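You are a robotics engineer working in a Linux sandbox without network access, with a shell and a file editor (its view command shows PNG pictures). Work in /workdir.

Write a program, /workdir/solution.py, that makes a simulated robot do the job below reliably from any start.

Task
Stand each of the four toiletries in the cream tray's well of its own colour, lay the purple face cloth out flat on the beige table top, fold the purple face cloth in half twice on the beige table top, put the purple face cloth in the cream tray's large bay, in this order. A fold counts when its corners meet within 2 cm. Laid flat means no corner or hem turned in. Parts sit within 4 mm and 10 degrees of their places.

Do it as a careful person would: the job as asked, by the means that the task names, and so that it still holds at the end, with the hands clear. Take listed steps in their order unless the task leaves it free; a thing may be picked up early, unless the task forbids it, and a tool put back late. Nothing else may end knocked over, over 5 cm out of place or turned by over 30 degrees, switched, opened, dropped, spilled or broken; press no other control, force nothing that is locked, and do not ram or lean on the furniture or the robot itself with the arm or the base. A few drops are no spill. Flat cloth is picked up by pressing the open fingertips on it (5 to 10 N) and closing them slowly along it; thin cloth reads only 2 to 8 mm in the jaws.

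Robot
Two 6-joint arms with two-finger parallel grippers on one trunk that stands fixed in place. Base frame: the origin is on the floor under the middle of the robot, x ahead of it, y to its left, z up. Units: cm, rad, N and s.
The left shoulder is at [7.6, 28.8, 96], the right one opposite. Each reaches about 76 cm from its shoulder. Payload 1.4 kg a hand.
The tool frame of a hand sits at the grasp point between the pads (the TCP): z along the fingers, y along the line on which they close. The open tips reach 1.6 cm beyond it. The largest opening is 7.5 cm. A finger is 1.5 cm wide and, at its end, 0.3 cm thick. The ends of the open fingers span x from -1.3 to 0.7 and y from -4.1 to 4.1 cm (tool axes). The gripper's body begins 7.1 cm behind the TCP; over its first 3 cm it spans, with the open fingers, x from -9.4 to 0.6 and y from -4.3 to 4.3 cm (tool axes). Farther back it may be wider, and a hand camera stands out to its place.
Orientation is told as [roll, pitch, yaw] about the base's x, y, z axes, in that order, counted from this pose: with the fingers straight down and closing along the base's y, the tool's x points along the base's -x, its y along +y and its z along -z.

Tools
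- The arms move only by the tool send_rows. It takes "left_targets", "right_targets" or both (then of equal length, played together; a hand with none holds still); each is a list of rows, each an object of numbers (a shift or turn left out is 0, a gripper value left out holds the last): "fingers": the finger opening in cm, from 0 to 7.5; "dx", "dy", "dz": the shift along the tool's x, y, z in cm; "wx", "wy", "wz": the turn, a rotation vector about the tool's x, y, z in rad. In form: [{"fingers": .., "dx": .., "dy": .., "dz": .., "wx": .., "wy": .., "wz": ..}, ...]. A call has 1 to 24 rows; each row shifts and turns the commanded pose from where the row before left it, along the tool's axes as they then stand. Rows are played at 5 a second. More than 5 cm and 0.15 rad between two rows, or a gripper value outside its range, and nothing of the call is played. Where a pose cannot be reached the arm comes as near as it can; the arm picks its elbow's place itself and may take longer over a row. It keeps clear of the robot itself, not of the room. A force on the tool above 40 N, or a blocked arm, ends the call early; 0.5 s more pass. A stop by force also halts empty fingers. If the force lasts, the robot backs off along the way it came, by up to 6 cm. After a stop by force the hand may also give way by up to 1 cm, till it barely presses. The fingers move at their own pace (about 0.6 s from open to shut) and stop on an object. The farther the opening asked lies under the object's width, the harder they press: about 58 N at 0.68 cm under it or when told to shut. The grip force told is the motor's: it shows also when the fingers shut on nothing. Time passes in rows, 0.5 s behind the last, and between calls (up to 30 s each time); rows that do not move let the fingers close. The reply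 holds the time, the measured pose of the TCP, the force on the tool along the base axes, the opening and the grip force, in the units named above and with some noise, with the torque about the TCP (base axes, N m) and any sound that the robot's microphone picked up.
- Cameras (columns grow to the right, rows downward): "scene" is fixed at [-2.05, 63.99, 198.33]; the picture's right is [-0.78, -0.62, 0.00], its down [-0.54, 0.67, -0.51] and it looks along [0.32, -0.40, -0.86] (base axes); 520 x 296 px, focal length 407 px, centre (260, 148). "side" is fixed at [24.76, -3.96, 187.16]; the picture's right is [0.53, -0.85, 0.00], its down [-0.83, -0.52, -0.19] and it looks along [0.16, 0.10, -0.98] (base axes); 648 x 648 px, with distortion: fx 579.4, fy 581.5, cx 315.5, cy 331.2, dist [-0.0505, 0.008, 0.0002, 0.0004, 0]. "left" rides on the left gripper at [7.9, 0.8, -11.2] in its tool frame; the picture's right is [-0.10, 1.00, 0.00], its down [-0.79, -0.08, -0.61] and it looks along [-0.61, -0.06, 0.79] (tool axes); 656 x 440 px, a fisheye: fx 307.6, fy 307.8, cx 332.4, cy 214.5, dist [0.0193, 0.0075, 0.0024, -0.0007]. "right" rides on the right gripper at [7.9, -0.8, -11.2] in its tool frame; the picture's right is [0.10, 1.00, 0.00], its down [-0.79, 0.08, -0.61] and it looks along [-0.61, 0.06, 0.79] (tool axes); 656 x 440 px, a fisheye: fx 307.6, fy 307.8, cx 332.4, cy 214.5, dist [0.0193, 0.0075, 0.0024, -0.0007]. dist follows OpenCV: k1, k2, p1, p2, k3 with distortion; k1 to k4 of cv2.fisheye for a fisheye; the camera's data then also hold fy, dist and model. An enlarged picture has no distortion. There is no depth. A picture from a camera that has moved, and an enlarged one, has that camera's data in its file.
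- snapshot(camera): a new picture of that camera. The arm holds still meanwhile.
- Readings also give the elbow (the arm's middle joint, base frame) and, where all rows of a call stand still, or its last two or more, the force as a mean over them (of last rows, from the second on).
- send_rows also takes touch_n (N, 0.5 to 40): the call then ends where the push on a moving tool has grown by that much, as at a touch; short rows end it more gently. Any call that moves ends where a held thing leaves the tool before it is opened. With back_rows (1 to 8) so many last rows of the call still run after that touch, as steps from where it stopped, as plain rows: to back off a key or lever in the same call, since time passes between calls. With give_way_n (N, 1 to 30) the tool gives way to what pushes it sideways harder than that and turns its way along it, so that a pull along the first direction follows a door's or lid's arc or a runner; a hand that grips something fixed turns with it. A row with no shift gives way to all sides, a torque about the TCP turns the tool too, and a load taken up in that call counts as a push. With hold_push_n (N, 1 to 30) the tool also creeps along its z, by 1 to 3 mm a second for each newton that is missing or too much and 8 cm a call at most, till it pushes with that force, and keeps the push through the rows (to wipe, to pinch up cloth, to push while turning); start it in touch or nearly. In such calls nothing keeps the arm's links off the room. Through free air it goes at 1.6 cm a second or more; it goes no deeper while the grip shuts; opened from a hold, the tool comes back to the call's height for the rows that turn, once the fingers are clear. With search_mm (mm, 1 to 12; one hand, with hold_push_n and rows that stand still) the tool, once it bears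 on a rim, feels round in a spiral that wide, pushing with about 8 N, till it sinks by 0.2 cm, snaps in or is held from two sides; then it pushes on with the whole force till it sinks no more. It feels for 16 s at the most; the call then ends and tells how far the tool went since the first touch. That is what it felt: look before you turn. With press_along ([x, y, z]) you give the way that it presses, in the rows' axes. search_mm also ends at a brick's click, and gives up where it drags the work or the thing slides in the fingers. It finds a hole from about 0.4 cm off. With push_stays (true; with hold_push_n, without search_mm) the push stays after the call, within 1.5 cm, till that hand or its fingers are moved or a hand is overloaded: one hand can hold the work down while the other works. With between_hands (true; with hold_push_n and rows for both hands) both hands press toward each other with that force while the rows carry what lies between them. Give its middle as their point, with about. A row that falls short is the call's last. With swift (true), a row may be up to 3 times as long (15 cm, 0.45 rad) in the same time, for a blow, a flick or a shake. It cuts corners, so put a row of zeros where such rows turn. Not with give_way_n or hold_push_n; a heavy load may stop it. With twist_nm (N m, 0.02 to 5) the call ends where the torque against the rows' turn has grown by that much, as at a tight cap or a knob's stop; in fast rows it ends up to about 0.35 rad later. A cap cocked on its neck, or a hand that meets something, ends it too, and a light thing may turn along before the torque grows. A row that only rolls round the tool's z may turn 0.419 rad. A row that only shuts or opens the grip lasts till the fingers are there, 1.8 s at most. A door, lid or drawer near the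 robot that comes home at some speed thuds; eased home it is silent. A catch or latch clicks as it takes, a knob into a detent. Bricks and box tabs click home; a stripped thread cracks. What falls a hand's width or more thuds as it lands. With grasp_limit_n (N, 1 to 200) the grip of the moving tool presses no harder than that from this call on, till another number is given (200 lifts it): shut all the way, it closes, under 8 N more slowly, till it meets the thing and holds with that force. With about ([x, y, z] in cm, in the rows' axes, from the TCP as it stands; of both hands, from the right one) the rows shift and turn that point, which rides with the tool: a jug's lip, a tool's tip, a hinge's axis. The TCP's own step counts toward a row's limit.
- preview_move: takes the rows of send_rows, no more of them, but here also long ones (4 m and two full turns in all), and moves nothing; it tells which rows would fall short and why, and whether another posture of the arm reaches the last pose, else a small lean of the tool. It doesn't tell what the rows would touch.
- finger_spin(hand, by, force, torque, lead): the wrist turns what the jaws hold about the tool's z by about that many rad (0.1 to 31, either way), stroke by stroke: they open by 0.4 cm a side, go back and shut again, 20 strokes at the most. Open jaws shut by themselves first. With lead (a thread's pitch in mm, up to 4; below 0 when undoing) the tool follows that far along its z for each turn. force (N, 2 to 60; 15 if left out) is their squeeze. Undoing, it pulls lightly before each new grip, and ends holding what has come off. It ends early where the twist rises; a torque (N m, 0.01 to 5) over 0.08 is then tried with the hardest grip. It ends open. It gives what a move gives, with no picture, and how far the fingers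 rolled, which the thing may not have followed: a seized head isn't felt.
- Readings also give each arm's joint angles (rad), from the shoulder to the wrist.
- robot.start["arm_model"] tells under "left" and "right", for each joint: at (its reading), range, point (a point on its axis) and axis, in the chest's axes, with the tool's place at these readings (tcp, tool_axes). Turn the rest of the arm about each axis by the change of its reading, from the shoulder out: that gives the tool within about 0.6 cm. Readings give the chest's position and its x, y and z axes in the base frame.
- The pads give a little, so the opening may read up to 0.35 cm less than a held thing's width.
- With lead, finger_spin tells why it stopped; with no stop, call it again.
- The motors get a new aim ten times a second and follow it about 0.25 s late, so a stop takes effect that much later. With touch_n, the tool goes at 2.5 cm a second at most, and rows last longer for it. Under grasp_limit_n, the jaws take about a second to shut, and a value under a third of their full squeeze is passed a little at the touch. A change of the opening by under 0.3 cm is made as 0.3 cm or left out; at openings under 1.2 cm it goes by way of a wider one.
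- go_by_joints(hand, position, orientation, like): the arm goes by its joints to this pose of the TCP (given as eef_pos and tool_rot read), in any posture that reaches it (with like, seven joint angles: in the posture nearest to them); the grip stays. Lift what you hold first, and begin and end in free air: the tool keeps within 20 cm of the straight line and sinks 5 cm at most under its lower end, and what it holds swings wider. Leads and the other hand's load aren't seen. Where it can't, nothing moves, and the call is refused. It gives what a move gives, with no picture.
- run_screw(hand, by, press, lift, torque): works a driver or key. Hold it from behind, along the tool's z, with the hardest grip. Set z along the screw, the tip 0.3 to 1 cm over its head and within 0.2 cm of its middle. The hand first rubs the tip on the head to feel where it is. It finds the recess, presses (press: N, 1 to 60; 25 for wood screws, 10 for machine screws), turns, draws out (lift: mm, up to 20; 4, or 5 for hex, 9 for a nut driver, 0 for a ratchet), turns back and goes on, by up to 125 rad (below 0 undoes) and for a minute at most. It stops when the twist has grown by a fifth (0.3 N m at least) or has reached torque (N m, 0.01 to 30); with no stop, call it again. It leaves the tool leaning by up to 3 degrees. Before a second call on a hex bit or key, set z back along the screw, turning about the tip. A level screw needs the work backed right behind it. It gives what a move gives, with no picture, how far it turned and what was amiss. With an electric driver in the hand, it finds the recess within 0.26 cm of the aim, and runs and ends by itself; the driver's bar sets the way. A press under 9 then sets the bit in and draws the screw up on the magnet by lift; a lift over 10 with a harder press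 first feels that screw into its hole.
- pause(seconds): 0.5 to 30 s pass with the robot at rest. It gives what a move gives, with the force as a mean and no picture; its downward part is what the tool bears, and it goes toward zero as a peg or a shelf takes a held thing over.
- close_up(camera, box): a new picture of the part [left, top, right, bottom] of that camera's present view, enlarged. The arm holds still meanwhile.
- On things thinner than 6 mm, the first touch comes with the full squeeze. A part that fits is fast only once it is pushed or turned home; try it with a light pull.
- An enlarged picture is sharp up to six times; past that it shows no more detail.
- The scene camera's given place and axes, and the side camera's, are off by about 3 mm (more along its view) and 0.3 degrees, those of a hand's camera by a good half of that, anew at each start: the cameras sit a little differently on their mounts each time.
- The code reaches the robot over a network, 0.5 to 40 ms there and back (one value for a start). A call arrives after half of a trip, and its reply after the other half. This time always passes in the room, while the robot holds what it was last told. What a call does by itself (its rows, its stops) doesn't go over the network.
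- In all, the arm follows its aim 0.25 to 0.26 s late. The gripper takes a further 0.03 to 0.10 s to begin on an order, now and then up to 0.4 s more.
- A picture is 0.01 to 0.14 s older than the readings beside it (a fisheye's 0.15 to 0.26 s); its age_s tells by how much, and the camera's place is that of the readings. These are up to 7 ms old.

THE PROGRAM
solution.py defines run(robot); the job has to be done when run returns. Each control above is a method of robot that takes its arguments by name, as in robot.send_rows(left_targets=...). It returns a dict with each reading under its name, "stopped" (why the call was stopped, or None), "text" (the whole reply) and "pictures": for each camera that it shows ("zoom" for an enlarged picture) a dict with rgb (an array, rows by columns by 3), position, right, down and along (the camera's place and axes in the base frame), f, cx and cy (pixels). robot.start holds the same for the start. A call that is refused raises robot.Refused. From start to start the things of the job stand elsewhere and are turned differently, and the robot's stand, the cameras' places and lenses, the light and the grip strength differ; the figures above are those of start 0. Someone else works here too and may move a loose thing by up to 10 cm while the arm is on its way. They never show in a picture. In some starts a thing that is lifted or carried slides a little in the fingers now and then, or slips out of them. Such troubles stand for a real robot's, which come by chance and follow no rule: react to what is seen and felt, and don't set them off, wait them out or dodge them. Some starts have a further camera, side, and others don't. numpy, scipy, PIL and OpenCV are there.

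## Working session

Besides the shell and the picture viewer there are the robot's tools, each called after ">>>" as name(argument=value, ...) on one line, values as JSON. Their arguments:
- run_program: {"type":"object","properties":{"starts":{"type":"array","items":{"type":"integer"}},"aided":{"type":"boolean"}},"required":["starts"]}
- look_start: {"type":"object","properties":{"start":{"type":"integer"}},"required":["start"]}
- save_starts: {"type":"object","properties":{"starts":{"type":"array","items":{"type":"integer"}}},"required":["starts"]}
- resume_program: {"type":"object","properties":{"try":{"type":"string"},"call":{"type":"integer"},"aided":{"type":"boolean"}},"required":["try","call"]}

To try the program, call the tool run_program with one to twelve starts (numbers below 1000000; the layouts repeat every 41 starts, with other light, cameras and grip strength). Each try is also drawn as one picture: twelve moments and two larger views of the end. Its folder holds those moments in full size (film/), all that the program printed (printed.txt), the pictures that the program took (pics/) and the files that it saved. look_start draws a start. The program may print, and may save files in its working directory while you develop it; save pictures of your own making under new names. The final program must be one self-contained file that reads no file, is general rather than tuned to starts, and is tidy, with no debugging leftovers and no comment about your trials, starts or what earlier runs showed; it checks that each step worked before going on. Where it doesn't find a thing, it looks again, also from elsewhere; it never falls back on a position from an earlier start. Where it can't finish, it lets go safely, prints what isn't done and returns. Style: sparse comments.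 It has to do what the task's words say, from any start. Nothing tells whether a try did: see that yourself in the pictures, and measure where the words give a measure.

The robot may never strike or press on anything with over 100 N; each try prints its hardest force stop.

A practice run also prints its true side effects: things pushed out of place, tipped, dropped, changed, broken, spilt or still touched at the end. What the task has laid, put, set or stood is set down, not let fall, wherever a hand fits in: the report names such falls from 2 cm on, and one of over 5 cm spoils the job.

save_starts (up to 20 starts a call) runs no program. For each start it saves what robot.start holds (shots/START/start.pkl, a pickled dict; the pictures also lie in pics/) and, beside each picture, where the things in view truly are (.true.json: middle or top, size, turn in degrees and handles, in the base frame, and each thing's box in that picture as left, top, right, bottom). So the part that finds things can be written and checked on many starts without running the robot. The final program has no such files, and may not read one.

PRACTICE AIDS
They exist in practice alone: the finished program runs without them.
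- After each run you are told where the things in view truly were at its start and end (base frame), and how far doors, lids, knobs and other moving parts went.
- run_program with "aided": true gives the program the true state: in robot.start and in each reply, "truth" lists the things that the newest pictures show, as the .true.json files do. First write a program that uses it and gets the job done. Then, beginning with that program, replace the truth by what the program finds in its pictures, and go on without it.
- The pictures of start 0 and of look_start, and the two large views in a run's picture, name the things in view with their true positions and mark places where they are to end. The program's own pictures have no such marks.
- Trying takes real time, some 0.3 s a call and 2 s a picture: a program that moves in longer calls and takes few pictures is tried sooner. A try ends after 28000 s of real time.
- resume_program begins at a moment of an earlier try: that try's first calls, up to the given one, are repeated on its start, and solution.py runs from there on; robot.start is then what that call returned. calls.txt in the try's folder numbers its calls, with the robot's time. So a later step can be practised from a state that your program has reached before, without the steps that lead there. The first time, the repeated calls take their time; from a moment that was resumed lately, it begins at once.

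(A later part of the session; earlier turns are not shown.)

View /workdir/view/m.png

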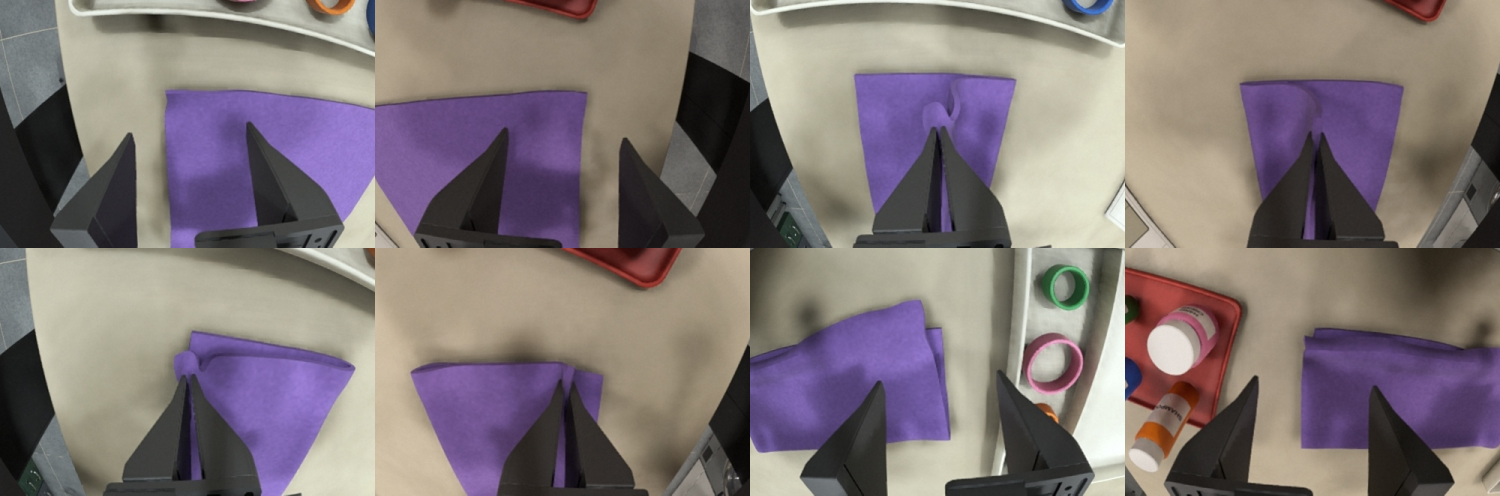

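```bash
cd /workdir; wc -l src/*.py; cat src/k_fold.py
```

```text
   165 src/a_geo.py
   146 src/b_view.py
   370 src/c_world.py
   125 src/d_find.py
   181 src/e_arm.py
   169 src/f_bot.py
   336 src/g_toiletries.py
   119 src/h_outline.py
   261 src/i_hands.py
   128 src/j_cloth.py
   164 src/k_fold.py
   173 src/l_job.py
   217 src/x_trace.py
    24 src/y_bottles.py
    39 src/y_flat.py
   124 src/y_fold.py
    17 src/y_full.py
    16 src/y_lab.py
  2774 total


def near_and_far(corners):
    """A rectangle's corners as [[near left, near right], [far left, far right]]."""
    pairs = corners[np.argsort(corners[:, 0])].reshape(2, 2, 2)
    return np.array([pair[np.argsort(-pair[:, 1])] for pair in pairs])


def hem_frame(ends):
    """The pose at the middle of a hem that looks across it, given its left and its right end."""
    return np.r_[(ends[0] + ends[1]) / 2, bearing(ends[0] - ends[1]) - np.pi / 2]


class Folder:
    """Folds the flat cloth toward the robot, then sideways, and carries it to the bay."""
    # layers: the radius of the fold, its distance from the lower hem when the hems meet, the fingertips' last height
    FOLDS = {1: (1.0, 14.0, 76.4), 2: (1.9, 15.1, 76.8)}
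    DROP = {1: 1.2, 2: 0}
    GRIP, BEFORE, NEARER = 7.2, 6.0, 0.7
    INSET, GATHER, LOW, TURN = 3.3, 0.8, 75.6, 1.5
    UNDER = [(-5.5, 104.5), (-1.5, 100), (5.5, 93.5), (12, 88), (9, 86), (4, 82)]
    # The second fold shortens the outer layer, so the first lays the upper corners askew by half as much: (ahead, to the left).
    SKEW = np.array([[-1.4, -1.2], [1.0, -1.2]])
    LIFT = [(0.5, 78), (2, 83), (4, 90)]
    LAY = [(7, 89.4), (6, 84.4), (3, 80), (1, 77.4), (0, 76.2)]

    def __init__(self, hands):
        self.hands, self.bot, self.world = hands, hands.bot, hands.world

    def arc(self, starts, ends, stops, rest=1):
        """Carries pinched cloth, {arm: (xy, yaw)}, along an arch given as (share of the way, height)."""
        self.hands.carry({arm: [self.hands.carrying(arm, lifted(xy + t * (ends[arm] - xy), z), yaw) for t, z in stops]
                          for arm, (xy, yaw) in starts.items()}, rest=rest)

    def lay_over(self, ends, corners, way, layers, extra=None):
        """Carries the held hem over to `ends` in an arch, and comes again till the fold lies midway.
        `corners` gives each hand a corner of the lower hem and the way along that hem."""
        radius, goal, low = self.FOLDS[layers]
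        starts = {arm: (arm.tip[:2], facing(arm.pose[1])) for arm in ends}
        arch = [(0.05, 77.2), (0.2, 81.5), (0.4, 85), (0.58, 86), (0.78, 84.5), (0.92, 81.5), (1, low + 2.5)]
        for attempt in range(4):
            self.arc(starts, ends, arch, rest=2)
            lengths = {arm: lower_length(self.bot.look(arm), *corners[arm][:1], way, corners[arm][1], radius) for arm in ends}
            excess = {arm: 0.0 if length is None else length - goal - (extra[arm] if extra else 0) for arm, length in lengths.items()}
            trace('lower', self.bot, lengths, {arm: (arm.tip[:2] - corners[arm][0]) @ way for arm in ends})
            if max(map(abs, excess.values())) < 0.4 or attempt == 3:
                break
            ends = {arm: end - np.clip(1.5 * excess[arm], -3, 3) * way for arm, end in ends.items()}
            arch = [(0.85, 82), (0.6, 85), (0.4, 85), (0.58, 86), (0.78, 84.5)] * int(min(excess.values()) < -0.4) + arch[-2:]
        self.arc(starts, ends, [(1, low + self.DROP[layers])])

    def first_fold_grips(self, outline):
        """{arm: (near corner, tool axes that close along its hem)}; None if the cloth lies unhandily."""
        hands, near = self.hands, near_and_far(outline.box()[0])[0]
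        corners, yaw = [outline.nearest(xy, 2.0) for xy in near], hem_frame(near)[2]
        if None in corners:
            return None
        axes = [hands.pinch_axes(arm, c.at + self.INSET * c.inward, yaw - self.TURN * np.sign(arm.kin.base[1])) for arm, c in zip(self.bot.arms, corners)]
        return {arm: (c, R) for arm, c, (_, R) in zip(self.bot.arms, corners, axes)} if max(cost for cost, _ in axes) < 1.3 else None

    def first_fold(self, grips, hem, side):
        """Lifts the cloth by its near corners, trails its far half onto the table with the hem at the pose `hem`,
        and lays the held half back over it."""
        bot, hands = self.bot, self.hands
        corners = hands.pinch(grips, self.INSET)
        start = hem_frame([corners[arm].at for arm in bot.arms])
        holds = {arm: within(start, hands.touched[arm]) + [self.GATHER, 0] for arm in bot.arms}
        trace('held', bot, corners, holds)

        def through(*stops):
            return {arm: [hands.carrying(arm, lifted(placed(pose, hold + [s, 0]), z), pose[2] + facing(grips[arm][1]) - start[2]) for pose, s, z in stops]
                    for arm, hold in holds.items()}

        hands.carry(through((start, 0, 78), (start, 2, 90), ((start + hem) / 2, 0, 99), (hem, *self.UNDER[0])), 3.0, 1)
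        hands.carry(through(*((hem, *stop) for stop in self.UNDER[1:])), rest=2)
        for _ in range(2):
            expected = placed(hem, [[0, CLOTH_SIDE / 2], [0, -CLOTH_SIDE / 2]])
            lower = [corner_near(bot.look(arm), xy, 6.0) for arm, xy in zip(bot.arms, expected)]
            trace('lower corners', bot, lower, expected)
            if None not in lower:
                hem = hem_frame([corner.at for corner in lower])
                break
            hands.carry(through((hem, self.UNDER[-1][0] - 2.5, self.UNDER[-1][1])), rest=2)
        else:
            raise Trouble('the lower half did not come to lie straight')
        lower = np.array([corner.at for corner in lower])
        top = hem_frame(lower + placed(hem, self.SKEW if side == 0 else self.SKEW[::-1] * [1, -1]) - hem[:2])
        hands.carry(through((top, 1, 80), (top, 0, 78.5)), 1.5, 1)
        hands.carry(through((top, 0, self.LOW)), 1.5, 1)
        trace('placed', bot, {arm: placed(top, hold) for arm, hold in holds.items()})
        trace('glance', bot)
        hands.release(bot.arms)
        return lower

    def second_fold_plans(self, corners, side):
        """(cost, arm, place on the hem to lift, way to the other hem, that hem's corners, tool axes), the best first."""
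        hands, plans = self.hands, []
        start, end = near_and_far(corners).transpose(1, 0, 2)[[side, 1 - side]]
        pin, opening, rolls, _ = hands.SCOOPS[2]
        edge, way = start[0] + self.GRIP * unit(start[1] - start[0]), unit((end - start).sum(0))
        for arm in self.bot.arms:
            for cost, R in hands.edge_axes(arm, [(edge + (pin - opening / 2) * way, way)], opening, rolls[0]):
                last = hands.reaching(arm, lifted(end.mean(0) - 3 * way, 76.8), facing(R))
                if last and math.cos(facing(R)) > 0 and arm.room(*last, 6.0) > 0.2:
                    plans.append((cost + math.acos(min(-last[1][2, 2], 1)), arm, edge, way, end, R))
        stowing = self.stow_plans(np.r_[end, ((start + end) / 2)[::-1]], end[0]) if plans else []
        return sorted([(cost + (0.5 * stowing[0][0] if stowing else 3), *rest) for cost, *rest in plans], key=lambda plan: plan[0])

    def second_fold(self, plan):
        bot, hands = self.bot, self.hands
        _, arm, edge, way, end, R = plan
        bot.make_way(arm, edge, end[0])
        hands.scoop(arm, edge, way, R, 2)
        along = unit(end[1] - end[0])
        self.lay_over({arm: end[0] + (self.GRIP - self.NEARER) * along - self.BEFORE * way}, {arm: (end[0], along)}, -way, 2)
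        hands.slip_out(arm, 3 * way, 6.0)
        return end[:1]

    def stow_plans(self, corners, open_corner):
        """(cost, arm, place on an open hem, inward, tool axes, the same for the bay with the hand's roll there), the best first."""
        hands, kit, plans = self.hands, self.world.pose('kit'), []
        pin, opening, rolls, _ = hands.SCOOPS[4]
        k, centre, bay = norm(corners - open_corner).argmin(), corners.mean(0), placed(kit, [BAY_X, 0])
        arms = [arm for arm in self.bot.arms if norm(bay - arm.kin.base) < 62]
        for arm, j, side in itertools.product(arms, (k - 1, (k + 1) % 4), (1, -1)):
            along = unit(corners[j] - corners[k])
            edge = corners[k] + 6.5 * along
            inward = left_of(along) * np.sign(left_of(along) @ (centre - edge))
            stops = [(pin - opening / 2, z, rolls[0], opening) for z in (75.5, 81)] + [(pin + s, z, rolls[1], 1) for s, z in self.LIFT]
            taking = hands.leans(arm, edge, inward, side, stops)
            for quarter, roll in itertools.product((1, -1), rad([30, 20, 10])) if np.isfinite(taking).any() else ():
                body = toward(kit[2] + quarter * np.pi / 2)
                end = bay - 1.3 * body - (centre - edge) @ left_of(inward) * left_of(body)
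                laying = hands.leans(arm, end, body, side, [(s, z, roll, 3) for s, z in self.LAY[::2] + [(-6, 76.6), (-6, 81)]])
                cost = taking[:, None] + laying + np.abs(LEANS[:, None] - LEANS) + 3 * (rolls[1] - roll) + 0.5 * (abs(inward[0]) < 0.7)
                if np.isfinite(cost.min()):
                    R, bay_R = (tool(bearing(way) + side * np.pi / 2, LEANS[i]) for way, i in zip((inward, body), divmod(cost.argmin(), len(LEANS))))
                    plans.append((cost.min(), arm, edge, inward, R, end, body, rolled(bay_R, body, roll)))
        return sorted(plans, key=lambda plan: plan[0])

    def stow(self, plan):
        """Carries the stack by an open hem, lays it out along the bay and strokes that hem flat."""
        bot, hands, kit = self.bot, self.hands, self.world.pose('kit')
        _, arm, edge, inward, R, end, body, bay_R = plan

        def along(xy, way, axes, stops):
            return [by_tip(lifted(xy + s * way, z), axes) for s, z in stops]

        bot.make_way(arm, edge, end)
        hands.scoop(arm, edge, inward, R, 4)
        lift = along(arm.tip[:2], inward, rolled(R, inward, hands.SCOOPS[4][2][1]), self.LIFT)
        up, down = (arm.column(arm.kin.inverse(*pose)[0], np.array([95, 98, 101])) for pose in (lift[-1], *along(end, body, bay_R, self.LAY[:1])))
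        over = np.linspace(up[-1], down[-1], 12)
        hands.carry({arm: lift + list(zip(*arm.kin.forward(np.r_[up[:-1], over])[:2]))}, 3.0, 2)
        bot.look(arm)
        moved = self.world.pose('kit')
        shift, turned = placed(moved, within(kit, end)) - end, wrap(moved[2] - kit[2])
        end, body, bay_R = end + shift, toward(bearing(body) + turned), turn(turned * UP) @ bay_R
        down = [(p + lifted(shift, 0), axes) for p, axes in zip(*arm.kin.forward(down[::-1])[:2])]
        hands.carry({arm: down + along(end, body, bay_R, self.LAY)}, 2.0, 1)
        trace('laid', bot, {arm: end})
        bot.play({arm: along(end, body, bay_R, [(-1, 76.3)])}, fingers=3.0, rest=2)
        bot.play({arm: along(end, body, bay_R, [(-3.5, 76.5), (-6, 76.7)])}, step=1.5)
        bot.rise({arm: arm.pose[0][2] + 7}, step=2.5)
```

```bash
cd /workdir; cat src/l_job.py; cat src/y_lab.py; cat src/y_full.py; cat src/x_trace.py
```

```text
class RedTray:
    """Slides the emptied red tray out of the cloth's way, and back."""

    def __init__(self, hands):
        self.hands, self.bot, self.world = hands, hands.bot, hands.world
        self.home, self.slides = None, 0

    def make_room(self, outline):
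        """Slides the tray toward the table's edge or along it, if the cloth's place gains by that; tells whether it did."""
        world = self.world
        if 'red' not in world.known or self.slides > 5:
            return False
        pose = world.pose('red')
        self.home = pose if self.home is None else self.home
        score, square = best_place(self.bot, pose)[0], pose[2] - wrap(pose[2], np.pi / 2)
        limit = min(world.pose('table')[1] - TABLE_SIZE[1] / 2 + 4.8, pose[1])
        goals = [[pose[0], y, square] for y in np.linspace(pose[1], limit, 6)[1:]] + [[x, pose[1], square] for x in (64, 67)]
        gains = [(best_place(self.bot, goal)[0] - score - 0.015 * norm(goal - pose), goal) for goal in np.array(goals)
                 if all(box_distance(within(at, outline.ring), RED_HALF).min() > 0 for at in np.linspace(pose, goal, 8)[1:]) and self.grips(goal)]
        gain, goal = max(gains, key=lambda g: g[0], default=(0, None))
        if gain > 0.45:
            self.slides += 1
            self.slide(goal)
        return gain > 0.45

    def put_back(self):
        """True once the tray is seen where it stood."""
        if self.home is None:
            return True
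        self.bot.watch({self.bot.right: self.world.pose('red')[:2]})
        pose = self.world.pose('red')
        if norm(pose[:2] - self.home[:2]) < 2.0 and abs(wrap(pose[2] - self.home[2], np.pi / 2)) < 0.2:
            return True
        self.slide(self.home)
        return False

    def grips(self, goal):
        """(cost, place on the rim, tool axes) for each grip that can slide the tray to `goal`."""
        world, options = self.world, []
        for outward in circle(4):
            rim = outward * (RED_HALF - 0.25)
            spots = [(placed(at, rim), at[:2] - placed(at, outward)) for at in (world.pose('red'), goal)]
            if min(world.on_table(xy) for xy, _ in spots) > 3:
                options += [(cost + 0.5 * spots[0][1][1], rim, R) for cost, R in self.hands.edge_axes(self.bot.right, spots, 3.0, ignore=['red'])]
        return options

    def slide(self, goal):
        bot, hands, world, arm = self.bot, self.hands, self.world, self.bot.right
        pose = world.pose('red')
        goal = np.r_[goal[:2], pose[2] + wrap(goal[2] - pose[2], np.pi / 2)]
        _, rim, R = min(self.grips(goal), key=lambda option: option[0], default=[None] * 3)
        if rim is None:
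            raise Trouble('the red tray cannot be gripped')
        view = hands.hover({arm: (placed(pose, rim), R)})[arm]
        seen = world.pose('red')
        if norm(seen[:2] - pose[:2]) > 2 or abs(seen[2] - pose[2]) > 0.2:
            raise Trouble('the red tray has moved')
        xy = placed(seen, rim)
        bot.play({arm: [by_tip(lifted(xy, z), R) for z in (77.5, 75.5, 74.5)]}, step=2.0, fingers=3.0, rest=1)
        bot.grip([arm], 0.0)
        trace('rim', bot, arm.opening, arm.tip, xy, view.confirms)
        if not 0.1 < arm.opening < 1.2:
            raise Trouble('the fingers missed the red tray')
        grip, z = within(seen, arm.tip), arm.tip[2] + 0.15
        way = [by_tip(lifted(placed(at, grip), z), turn((at[2] - seen[2]) * UP) @ R) for at in np.linspace(seen, goal, 6)[1:]]
        bot.play({arm: way}, step=1.5, rest=2)
        world.put('red', goal)
        hands.release([arm])
        bot.look(arm)


class Cloth:
    """Takes the cloth from flat over the two folds into the bay, and starts over where a look shows a step has failed."""

    def __init__(self, bot, centre):
        self.bot, self.world, self.hands = bot, bot.world, ClothHands(bot)
        self.flattener, self.folder, self.tray = Flattener(self.hands), Folder(self.hands), RedTray(self.hands)
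        self.centre = centre
        self.folds, self.side, self.open_corners = 0, 0, np.zeros((0, 2))

    def look(self):
        z = TABLE_Z + 0.3
        outline = None if self.centre is None else self.hands.observe(self.centre, z)
        views = self.bot.scan()
        while outline is None:
            view = next(views, None)
            if view is None:
                raise Hopeless('the cloth is not found')
            glimpse = Outline([view], view.origin, 60)
            if glimpse.found:
                outline = self.hands.observe(glimpse.centre, z)
        self.centre = outline.centre
        return outline

    @staticmethod
    def folds_shown(outline):
        """How often the cloth is folded in half, if its outline is a clean rectangle of such a size; else None."""
        corners, gaps = outline.box()
        lengths = np.sort(norm(corners - np.roll(corners, 1, 0)))
        whole, half = np.abs(lengths - CLOTH_SIDE) < 1.5, np.abs(lengths - CLOTH_SIDE / 2 - 0.9) < 2.2
        trace('shape', None, lengths, gaps, outline.area / CLOTH_SIDE ** 2)
        if whole.all() and gaps.max() < 0.9 and outline.area > 0.95 * CLOTH_SIDE ** 2:
            return 0
        if half[:2].all() and whole[2:].all() and gaps.max() < 2.0:
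            return 1
        return 2 if half.all() and gaps.max() < 2.4 else None

    def in_bay(self, outline):
        local = within(self.world.pose('kit'), outline.centre) - [BAY_X, 0]
        return abs(local[0]) < 5 and abs(local[1]) < 10

    def inspect(self, outline):
        corners = outline.box()[0]
        spots = []
        for xy in self.open_corners:
            k = norm(corners - xy).argmin()
            spots.append((corners[k], unit(unit(corners[k] - corners[k - 1]) + unit(corners[k] - corners[k - 3]))))
        self.hands.peek(spots)
        return True

    def step(self):
        """Does the next thing; True once the cloth lies folded in the bay."""
        self.hands.let_go()
        outline = self.look()
        shown, corners = self.folds_shown(outline), outline.box()[0]
        trace('stage', self.bot, self.folds, shown, self.side)
        if self.folds == 2 and self.in_bay(outline):
            return self.inspect(outline)
        if shown == 0:
            plan = self.folder.first_fold_plan(outline)
            if plan:
                self.folds, self.side = 1, plan[1]
                self.open_corners = self.folder.first_fold(outline, *plan)
                self.centre = (outline.centre + self.open_corners.mean(0)) / 2
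                return False
        if shown == 1 and self.folds and self.inspect(outline):
            plans = self.folder.second_fold_plans(corners, self.side)
            if plans:
                self.open_corners, self.folds = self.folder.second_fold(plans[0]), 2
                self.centre = (outline.centre + plans[0][4].mean(0)) / 2
                return False
        if shown == 2 and self.folds == 2 and self.inspect(outline):
            plans = self.folder.stow_plans(corners, self.open_corners[0])
            if plans:
                self.folder.stow(plans[0])
                _, _, edge, inward, _, end, body, _ = plans[0]
                self.open_corners = placed(np.r_[end - 6.5 * body, bearing(body)], within(np.r_[edge, bearing(inward)], self.open_corners))
                self.centre = placed(self.world.pose('kit'), [BAY_X, 0])
                return False
        if self.tray.make_room(outline):
            return False
        layered = self.folds if outline.area < (1.2, 0.65, 0.42)[self.folds] * CLOTH_SIDE ** 2 else 0
        if self.folds:
            self.flattener.own_corners, self.folds = self.open_corners, 0
        place = best_place(self.bot, self.world.pose('red') if 'red' in self.world.known else None)[1]
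        self.centre = self.flattener.advance(outline, place, layered)
        return False


def persist(step, tries):
    """Repeats a step till it reports its work done."""
    for _ in range(tries):
        try:
            if step():
                return True
        except (Trouble, ValueError, IndexError, np.linalg.LinAlgError) as trouble:
            trace('trouble', None, trouble)
        except Hopeless as reason:
            print(reason)
            break
    return False


def run(robot):
    bot = revive(robot, '044_start76', 56); k = variant()
    cloth = Cloth(bot, corners()[:, :2].mean(0)); hands, folder = cloth.hands, cloth.folder
    folder.INSET = [3.3, 2.4, 1.6][k]
    try:
        o = cloth.look(); place = best_place(bot, bot.world.pose('red'))[1]; side = 0; _S['filming'] = True
        grips = folder.first_fold_grips(o)
        cloth.open_corners = folder.first_fold(grips, np.array([32.5, place[1], 0]), side); cloth.centre = cloth.open_corners.mean(0) + [7, 0]
        say('F1', _S['calls'], _S['n'], *fold1())
        bot.go({arm: hands.peek_pose(arm, xy, np.array([-1.0, 0]), 0.25)[1] for arm, xy in zip(bot.arms, cloth.open_corners)}, fingers=7.5, rest=2)
        for arm in bot.arms: bot.look(arm)
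    except Exception as e:
        trace('trouble', None, e)
    print(_S['t'], _S['calls'], round(time.time() - _S['t0']))


def run(robot):
    spy(robot)
    bot = Bot(robot)
    try:
        job = Toiletries(bot)
        persist(lambda: job.survey() or True, 2)
        say('found', job.world.loose, job.world.leaflet)
        if persist(job.step, 20):
            say('BOTTLES', _S['calls'], truth_bottles())
            cloth = Cloth(bot, np.median(job.cloth, 0) if len(job.cloth) else None)
            print('cloth', persist(cloth.step, 13), 'tray', persist(cloth.tray.put_back, 4))
        bot.park(*bot.arms)
    except Exception:
        print(traceback.format_exc()[-600:])
    print('filled', len(bot.world.filled), _S['t'], _S['calls'], round(time.time() - _S['t0']))


import pickle, time, traceback
_log = open('log.txt', 'w') if __name__ != '__main__' else None
_S = dict(t=0, n=0, T={}, t0=time.time(), calls=0)
np.set_printoptions(suppress=True, linewidth=200, precision=2)
NAMES = dict(blue='shower gel bottle', orange='shampoo bottle', pink='hand cream jar', green='deodorant stick')


def say(*a):
    _log.write('%5.1f ' % _S['t'] + ' '.join(str(round(x, 2) if isinstance(x, float) else x) for x in a) + '\n'); _log.flush()


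def spy(robot):
    for name in ('send_rows', 'snapshot', 'pause', 'close_up'):
        def wrapped(_f=getattr(robot, name), **k):
            r = _f(**k); _S['calls'] += 1
            for t in r.get('truth', []): _S['T'][t['name']] = t
            _S['t'] = r.get('time_s', _S['t'])
            return r
        setattr(robot, name, wrapped)
    for t in robot.start.get('truth', []): _S['T'][t['name']] = t


def draw(o,C=None,size=300,half=24,marks=()):
    g=np.stack(np.meshgrid(np.linspace(half,-half,size),np.linspace(half,-half,size)),-1)[...,::-1]+o.centre
    im=np.zeros((size,size,3))
    for v in o.views[::-1]:
        s=v.at(v.raw,lifted(g,74.3));ok=np.isfinite(s[...,0])&((v.at(v.hidden,lifted(g,74.3))<.5)|(im.sum(2)==0));im[ok]=s[ok]
    im=im.astype(np.uint8).copy();px=lambda p:tuple(((half-(np.array(p)[:2]-o.centre))[::-1]*size/2/half).astype(int).tolist())
    for p,s in zip(o.ring[::3],o.seen[::3]):im[min(max(px(p)[1],0),size-1),min(max(px(p)[0],0),size-1)]=(0,255,0) if s else (255,0,0)
    for c in o.corners:cv2.circle(im,px(c.at),3,(0,255,255),1);cv2.putText(im,'%.0f'%(10*c.squareness),px(c.at-3*c.inward),0,.4,(0,0,0),1)
    if C is not None:
        for i,p in enumerate(C):cv2.circle(im,px(p),2,(255,255,0),-1);cv2.putText(im,str(i),px(np.array(p[:2])+[.5,-.7]),0,.35,(255,255,0),1)
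    for p in marks:cv2.drawMarker(im,px(p),(255,0,0),1,8,1)
    return im


def corners():
    return np.array(_S['T']['purple face cloth']['own_corners']) if 'purple face cloth' in _S['T'] else None


def keep(im, tag):
    _S['k'] = _S.get('k', 0) + 1
    cv2.imwrite('c%02d_%s.png' % (_S['k'], tag), np.ascontiguousarray(im[:, :, ::-1]))
    return _S['k']


def trace(kind, bot, *a):
    if kind == 'send':
        rows, reply = a
        say('  send', _S['calls'], [(m.name[0], len(r), m.pose[0].round(2).tolist(), m.opening, m.force.round().tolist()) for m, r in rows.items()], (bot.stopped or '')[:110])
        if _S.get('cine'):
            cine(bot, _S['cine'])
    elif kind == 'look':
        arm, v = a; _S['n'] += 1; W = bot.world
        pickle.dump(dict(x=W.x, known=W.known, filled=W.filled, loose=W.loose, leaflet=W.leaflet, cov=W.cov, slack=arm.slack, calls=_S['calls'], origin=v.origin, axes=v.axes, tint=v.tint, arm=arm.name, pose=arm.pose, held=arm.held,
                         pic=dict(rgb=cv2.imencode('.jpg', v.raw[:, :, ::-1], [1, 97])[1], f=v.focal[0], fy=v.focal[1], cx=v.centre[0], cy=v.centre[1], dist=v.dist), T=_S['T']), open('v%03d.pkl' % _S['n'], 'wb'))
        say(' look', _S['n'], arm.name, [len(g[1]) for g in v.fit.lines], v.confirms, 'kit', W.pose('kit'), 'red', W.pose('red'), 'sl', np.degrees(arm.slack).round(1), 'real', round(time.time() - _S['t0']))
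    elif kind == 'load':
        arm, v, foot, axis, share = a; c = arm.held[0]; t = _S['T'].get(NAMES[c]); k = _S['T'].get('cream shower kit tray')
        seat = placed(bot.world.pose('kit'), well(c)); extra = ''
        if t and k: extra = 'true', np.array(t['centre'][:2]) - placed(np.r_[k['centre'][:2], rad(k['yaw'])], well(c)), t.get('foot_top_z'), t.get('tilt')
        say(' load', c, 'off', foot[:2] - seat, 'z', foot[2], 'tilt', np.degrees(axis[:2]), 'moved', foot - arm.load()[1], 'share', share, *extra)
    elif kind == 'outline':
        o = a[0]; k = keep(draw(o, corners()), 'o'); t = _S['T'].get('purple face cloth', {})
        pickle.dump(dict(ring=o.ring, seen=o.seen, T=t, views=list(range(_S['n'] - len(o.views) + 1, _S['n'] + 1)), centre=o.centre), open('o%02d.pkl' % k, 'wb'))
        say('OUTLINE', k, 'seen', o.seen.mean(), 'area', o.area / CLOTH_SIDE ** 2, 'open', t.get('lies_open'), t.get('own_corners'), 'call', _S['calls'])
    elif kind == 'close':
        arm, o, old, c = a
        if o.found:
            o.centre = old.at; k = keep(draw(o, corners(), half=8, marks=[old.at]), 'n')
        say(' close', arm.name, _S.get('k'), 'shift', c and c.at - old.at, c and c.squareness, 'true', corners() is not None and norm(corners()[:, :2] - (c or old).at).min())
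    elif kind == 'pinch':
        say(' PINCH', [(m.name[0], m.opening, (m.tip - lifted(xy, 0)).round(1).tolist(), m.force.round().tolist(), round(math.degrees(facing(R))), round(math.degrees(math.acos(min(1, -R[2, 2]))))) for m, (xy, R) in a[0].items()])
    elif kind == 'under':
        arm, o, end, c = a
        if o.found:
            o.centre = end; keep(draw(o, corners(), half=8, marks=[end]), 'u')
        say(' under', arm.name, _S.get('k'), 'shift', c and c.at - end, c and c.squareness, 'true', cs())
    elif kind == 'laid':
        say(' laid', [(m.name[0], (m.tip - lifted(xy, 0)).round(1).tolist()) for m, xy in a[0].items()], cs())
    elif kind == 'lower':
        say(' LOWER', _S['calls'], [(m.name[0], l and round(float(l), 2), round(float(a[1][m]), 1), m.opening) for m, l in a[0].items()], 'view', _S['n'], cs())
    elif kind == 'scoop':
        arm, shift, R = a
        say(' SCOOP', arm.name, arm.opening, 'shift', shift, 'facing', round(math.degrees(facing(R))), 'lean', round(math.degrees(math.acos(min(1, -R[2, 2])))), arm.force.round(), cs())
    elif kind == 'peek':
        v, xy, outward = a; _S['k'] = _S.get('k', 0) + 1; p = dict(v.picture); p['rgb'] = cv2.imencode('.png', p['rgb'][:, :, ::-1])[1]
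        pickle.dump(dict(pic=p, C=corners(), at=xy, outward=outward, tint=v.tint, view=_S['n'], stage=_S.get('stage')), open('z%02d.pkl' % _S['k'], 'wb'))
        say(' peek', _S['k'], xy, (v.picture['position'] - lifted(xy, 75)).round(1))
    elif kind == 'mid':
        spots, ahead = a; c = corners()[:, :2]
        if min(m.opening for m in spots) > 2:
            q = near_and_far(c); _S['idx'] = np.array([[norm(c - p).argmin() for p in pair] for pair in q]); _S['mids'] = q.mean(0)
        say(' MID', [(m.name[0], 'aim', round(float((xy - mid) @ ahead), 2), 'tip', round(float((m.tip[:2] - mid) @ ahead), 2), round(float((m.tip[:2] - mid) @ left_of(ahead)), 1), m.opening) for (m, (xy, R)), mid in zip(spots.items(), _S['mids'])], 'sides', norm(c[_S['idx'][0]] - c[_S['idx'][1]]), 'z', corners()[_S['idx'].ravel(), 2], 'view', _S['n'])
    elif kind == 'held':
        cc, holds = a; c = corners()
        if c is not None:
            top = [norm(c[:, :2] - cc[m].at).argmin() for m in bot.arms]
            _S['idx'] = np.array([top, [[j for j in ((t + 1) % 4, (t + 3) % 4) if j not in top][0] for t in top]])
        say(' HELD', [(m.name[0], h.round(2).tolist(), m.opening) for m, h in holds.items()])
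    elif kind == 'lower corners':
        c = corners()
        say(' UNDER', _S['calls'], _S['n'], [k and ((k.at - xy).round(1).tolist(), round(k.squareness, 2)) for k, xy in zip(*a)], c is not None and ('err', [k and (k.at - t[:2]).round(1).tolist() for k, t in zip(a[0], c[_S['idx'][1]])], c[_S['idx'][1]].round(1).tolist()))
    elif kind == 'placed':
        say(' PLACED', [(m.name[0], (m.tip - lifted(xy, 0)).round(1).tolist(), m.opening) for m, xy in a[0].items()], corners() is not None and (fold1()[0], corners()[_S['idx'][1], :2].round(1).tolist()))
    elif kind == 'glance':
        if _S.get('filming'): [bot.look(m) for m in bot.arms]
    elif kind == 'film':
        if _S.get('filming'):
            film(bot.robot, a[0][:2] - [8, 0], 20, cam='scene')
    elif kind == 'stage':
        _S['stage'] = a
        say('STAGE', _S['calls'], *a, corners() is not None and spread4(), cs())
    elif kind == 'trouble':
        say('TROUBLE', _S['calls'], str(a[0])[:150], '' if isinstance(a[0], Trouble) else traceback.format_exc()[-900:])
    else:
        say(kind, _S['calls'], *a)


def cs():
    c = corners()
    return None if c is None else c.round(1).tolist()


def truth_bottles():
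    k = _S['T'].get('cream shower kit tray')
    return k and {c: ((np.array(_S['T'][n]['centre'][:2]) - placed(np.r_[k['centre'][:2], rad(k['yaw'])], well(c))).round(1).tolist(), _S['T'][n]['foot_top_z'][0]) for c, n in NAMES.items()}


def film(robot, centre, half=22, tag='f', cam=None):
    cam = cam or ('side' if _S.get('side', True) else 'scene')
    if cam not in _S:
        try:
            _S[cam] = robot.snapshot(camera=cam)['pictures'][cam]
        except robot.Refused:
            _S['side'] = False
            return film(robot, centre, half, tag)
    p = _S[cam]
    d = lifted(centre, 77) - p['position']; z = d @ p['along']
    u, v, s = p['cx'] + p['f'] * (d @ p['right']) / z, p['cy'] + p['f'] * (d @ p['down']) / z, p['f'] * half / z
    h, w = p['rgb'].shape[:2]
    im = robot.close_up(camera=cam, box=[int(max(u - s, 0)), int(max(v - s, 0)), int(min(u + s, w)), int(min(v + s, h))])['pictures']['zoom']['rgb']
    k = keep(cv2.resize(im, None, fx=400 / max(im.shape), fy=400 / max(im.shape), interpolation=cv2.INTER_AREA), tag)
    say('FILM', k, {a: b for a, b in _S['T'].get('purple face cloth', {}).items() if a not in ('name', 'corners')})


def revive(robot, run, call=10 ** 9):
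    import glob
    spy(robot)
    robot.start['pictures'] = pickle.load(open('/workdir/shots/0/start.pkl', 'rb'))['pictures']
    bot = Bot(robot); W = bot.world
    ds = [pickle.load(open(f, 'rb')) for f in sorted(glob.glob('/workdir/runs/%s/v*.pkl' % run))]
    d = [d for d in ds if d.get('calls', 0) <= call][-1]
    W.x, W.known, W.filled, W.loose, W.leaflet = d['x'], d['known'], d['filled'], d.get('loose', {}), d.get('leaflet')
    W.cov = d.get('cov', np.diag(np.square(([0.002] * 6 + [0.002] * 3 + [0.1] * 3) * 2 + [0.1, 0.1, 0.001] + [0.1, 0.1, 0.005] * 2)))
    for arm in bot.arms:
        arm.tint = [e['tint'] for e in ds if e['arm'] == arm.name][0]
    return bot


def spread4():
    c = corners()[:, :2]
    D = np.sort([norm(a - b) for a, b in itertools.combinations(c, 2)])
    return D.round(1).tolist()


def variant():
    import os
    for k in range(1000):
        try:
            os.mkdir('/workdir/view/lock%d' % k)
            return k
        except FileExistsError:
            pass


def layers(order, way):
    """corners L1..L4 relative to L1: (u away from the robot, v outward, z)"""
    c = corners()[list(order)]; d = c[:, :2] - c[0, :2]; u = left_of(way) * np.sign(left_of(way)[0])
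    return 'L1', c[0].round(1).tolist(), 'L2..4', np.c_[d @ u, d @ way, c[:, 2]][1:].round(1).tolist(), 'spread', spread4()[-1]


def zoom_dump(bot, arm, view, c, half=4.5, tag='z'):
    uv = view.project(c); h = half * view.focal[0] / norm(c - view.origin)
    box = np.clip([uv[0] - h, uv[1] - h, uv[0] + h, uv[1] + h], 0, [656, 440] * 2).astype(int).tolist()
    z = bot.robot.close_up(camera=arm.name, box=box)['pictures']['zoom']
    _S['k'] = _S.get('k', 0) + 1
    pickle.dump(dict(rgb=cv2.imencode('.png', z['rgb'][:, :, ::-1])[1], f=z['f'], cx=z['cx'], cy=z['cy'], origin=view.origin, axes=view.axes, C=corners(), at=c, tint=view.tint, tag=tag, view=_S['n']), open('z%02d.pkl' % _S['k'], 'wb'))
    return z


def own(order):
    """like layers, in the frame of the stack's own lower sheet is not known: distances only"""
    c = corners()[list(order)]
    return {'%d%d' % (i + 1, j + 1): round(float(norm(c[i, :2] - c[j, :2])), 1) for i, j in itertools.combinations(range(4), 2)}, c.round(1).tolist()


def cine(bot, arm, box=(150, 60, 510, 420)):
    time.sleep(0.25)
    im = bot.robot.close_up(camera=arm.name, box=list(box))['pictures']['zoom']['rgb']
    k = keep(np.clip(cv2.resize(im, (420, 420), interpolation=cv2.INTER_AREA) * 1.3, 0, 255).astype(np.uint8), 'c')
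    say('CINE', k, arm.tip.round(1).tolist(), arm.opening, corners()[list(_S['order'])].round(1).tolist(), spread4()[-1])


def fold1():
    """top corner minus bottom corner, left and right: (u away from the robot, v to the left, z)"""
    c = corners(); top, bottom = c[_S['idx'][0]], c[_S['idx'][1]]
    v = unit((bottom[0] - bottom[1])[:2]); d = (top - bottom)[:, :2]
    return np.c_[d @ -left_of(v), d @ v, top[:, 2], bottom[:, 2]].round(1).tolist(), 'hems', norm((top[0] - top[1])[:2]).round(1), norm((bottom[0] - bottom[1])[:2]).round(1), 'idx', _S['idx'].ravel()


def fold2(side):
    """side: the lifted one (0 left); L1..L4"""
    (t0, t1), (b0, b1) = _S['idx'] if side == 0 else _S['idx'][:, ::-1]
    return layers((b1, t1, t0, b0), np.array([0, -1.0 if side == 0 else 1.0]))
```

>>> resume_program(try="044_start76", call=56, aided=true)

```text
start 76: the program ran to its end; ended at 114 s after 10 calls; force stops 0; side effects: kit cloth is still touched; picture: runs/051_start76/film.png
truly, at the start (base frame, cm): cream shower kit tray middle [39.2, 40.5, 75.7], turned -92.0 degrees; shower gel bottle middle [36.5, -30.9, 79.8], turned -109.0 degrees; shampoo bottle middle [39.0, -23.3, 79.3], turned -109.0 degrees; hand cream jar middle [31.4, -20.8, 76.9], turned -109.0 degrees; deodorant stick middle [28.9, -28.3, 78.1], turned -109.0 degrees; purple face cloth middle [58.8, -30.9, 75.8], its own corners [[58.9, -29.1, 74.3], [70.1, -24.6, 74.3], [53.0, -39.1, 74.3], [43.4, -26.6, 74.4]], 40% lying open; beige table top top [59.5, 18.0, 74.0], turned -90.0 degrees; cream tray's large bay top [39.4, 44.8, 74.4], turned -92.0 degrees; red toiletry tray middle [34.0, -25.8, 74.6], turned -109.0 degrees; glass cleaner spray middle [42.8, -59.0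, 99.0], turned -6.0 degrees; glass cleaner trigger middle [39.4, -58.6, 108.2], turned to -0.0 degrees (shut 0.0, open 20.0); sanitiser trigger middle [52.4, -57.8, 108.2], turned to -0.0 degrees (shut 0.0, open 20.0); sanitiser spray middle [55.8, -58.1, 99.0], turned -5.0 degrees
truly, at the end (base frame, cm): cream shower kit tray middle [39.2, 40.5, 75.7], turned -92.0 degrees; shower gel bottle middle [36.5, -30.9, 79.8], turned -109.0 degrees; shampoo bottle middle [39.0, -23.3, 79.3], turned -109.0 degrees; hand cream jar middle [31.4, -20.8, 76.9], turned -109.0 degrees; deodorant stick middle [28.9, -28.3, 78.1], turned -109.0 degrees; purple face cloth middle [43.1, 5.3, 74.7], its own corners [[57.2, 20.1, 75.0], [57.6, -9.5, 74.3], [27.9, -8.8, 74.4], [31.8, 19.9, 78.8]], 98% lying open; beige table top top [59.5, 18.0, 74.0], turned -90.0 degrees; cream tray's large bay top [39.4, 44.8, 74.4], turned -92.0 degrees; red toiletry tray middle [34.0, -25.8, 74.6], turned -109.0 degrees; leaflet middle [76.5, 20.6, 87.3], turned -84.0 degrees
truly, parts that move: glass cleaner trigger turns from 0 (shut) to 20 (open) degrees: -0 at the start, -0 to -0 on the way, -0 at the end; sanitiser trigger turns from 0 (shut) to 20 (open) degrees: -0 at the start, -0 to -0 on the way, -0 at the end
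113.6 10 59
```

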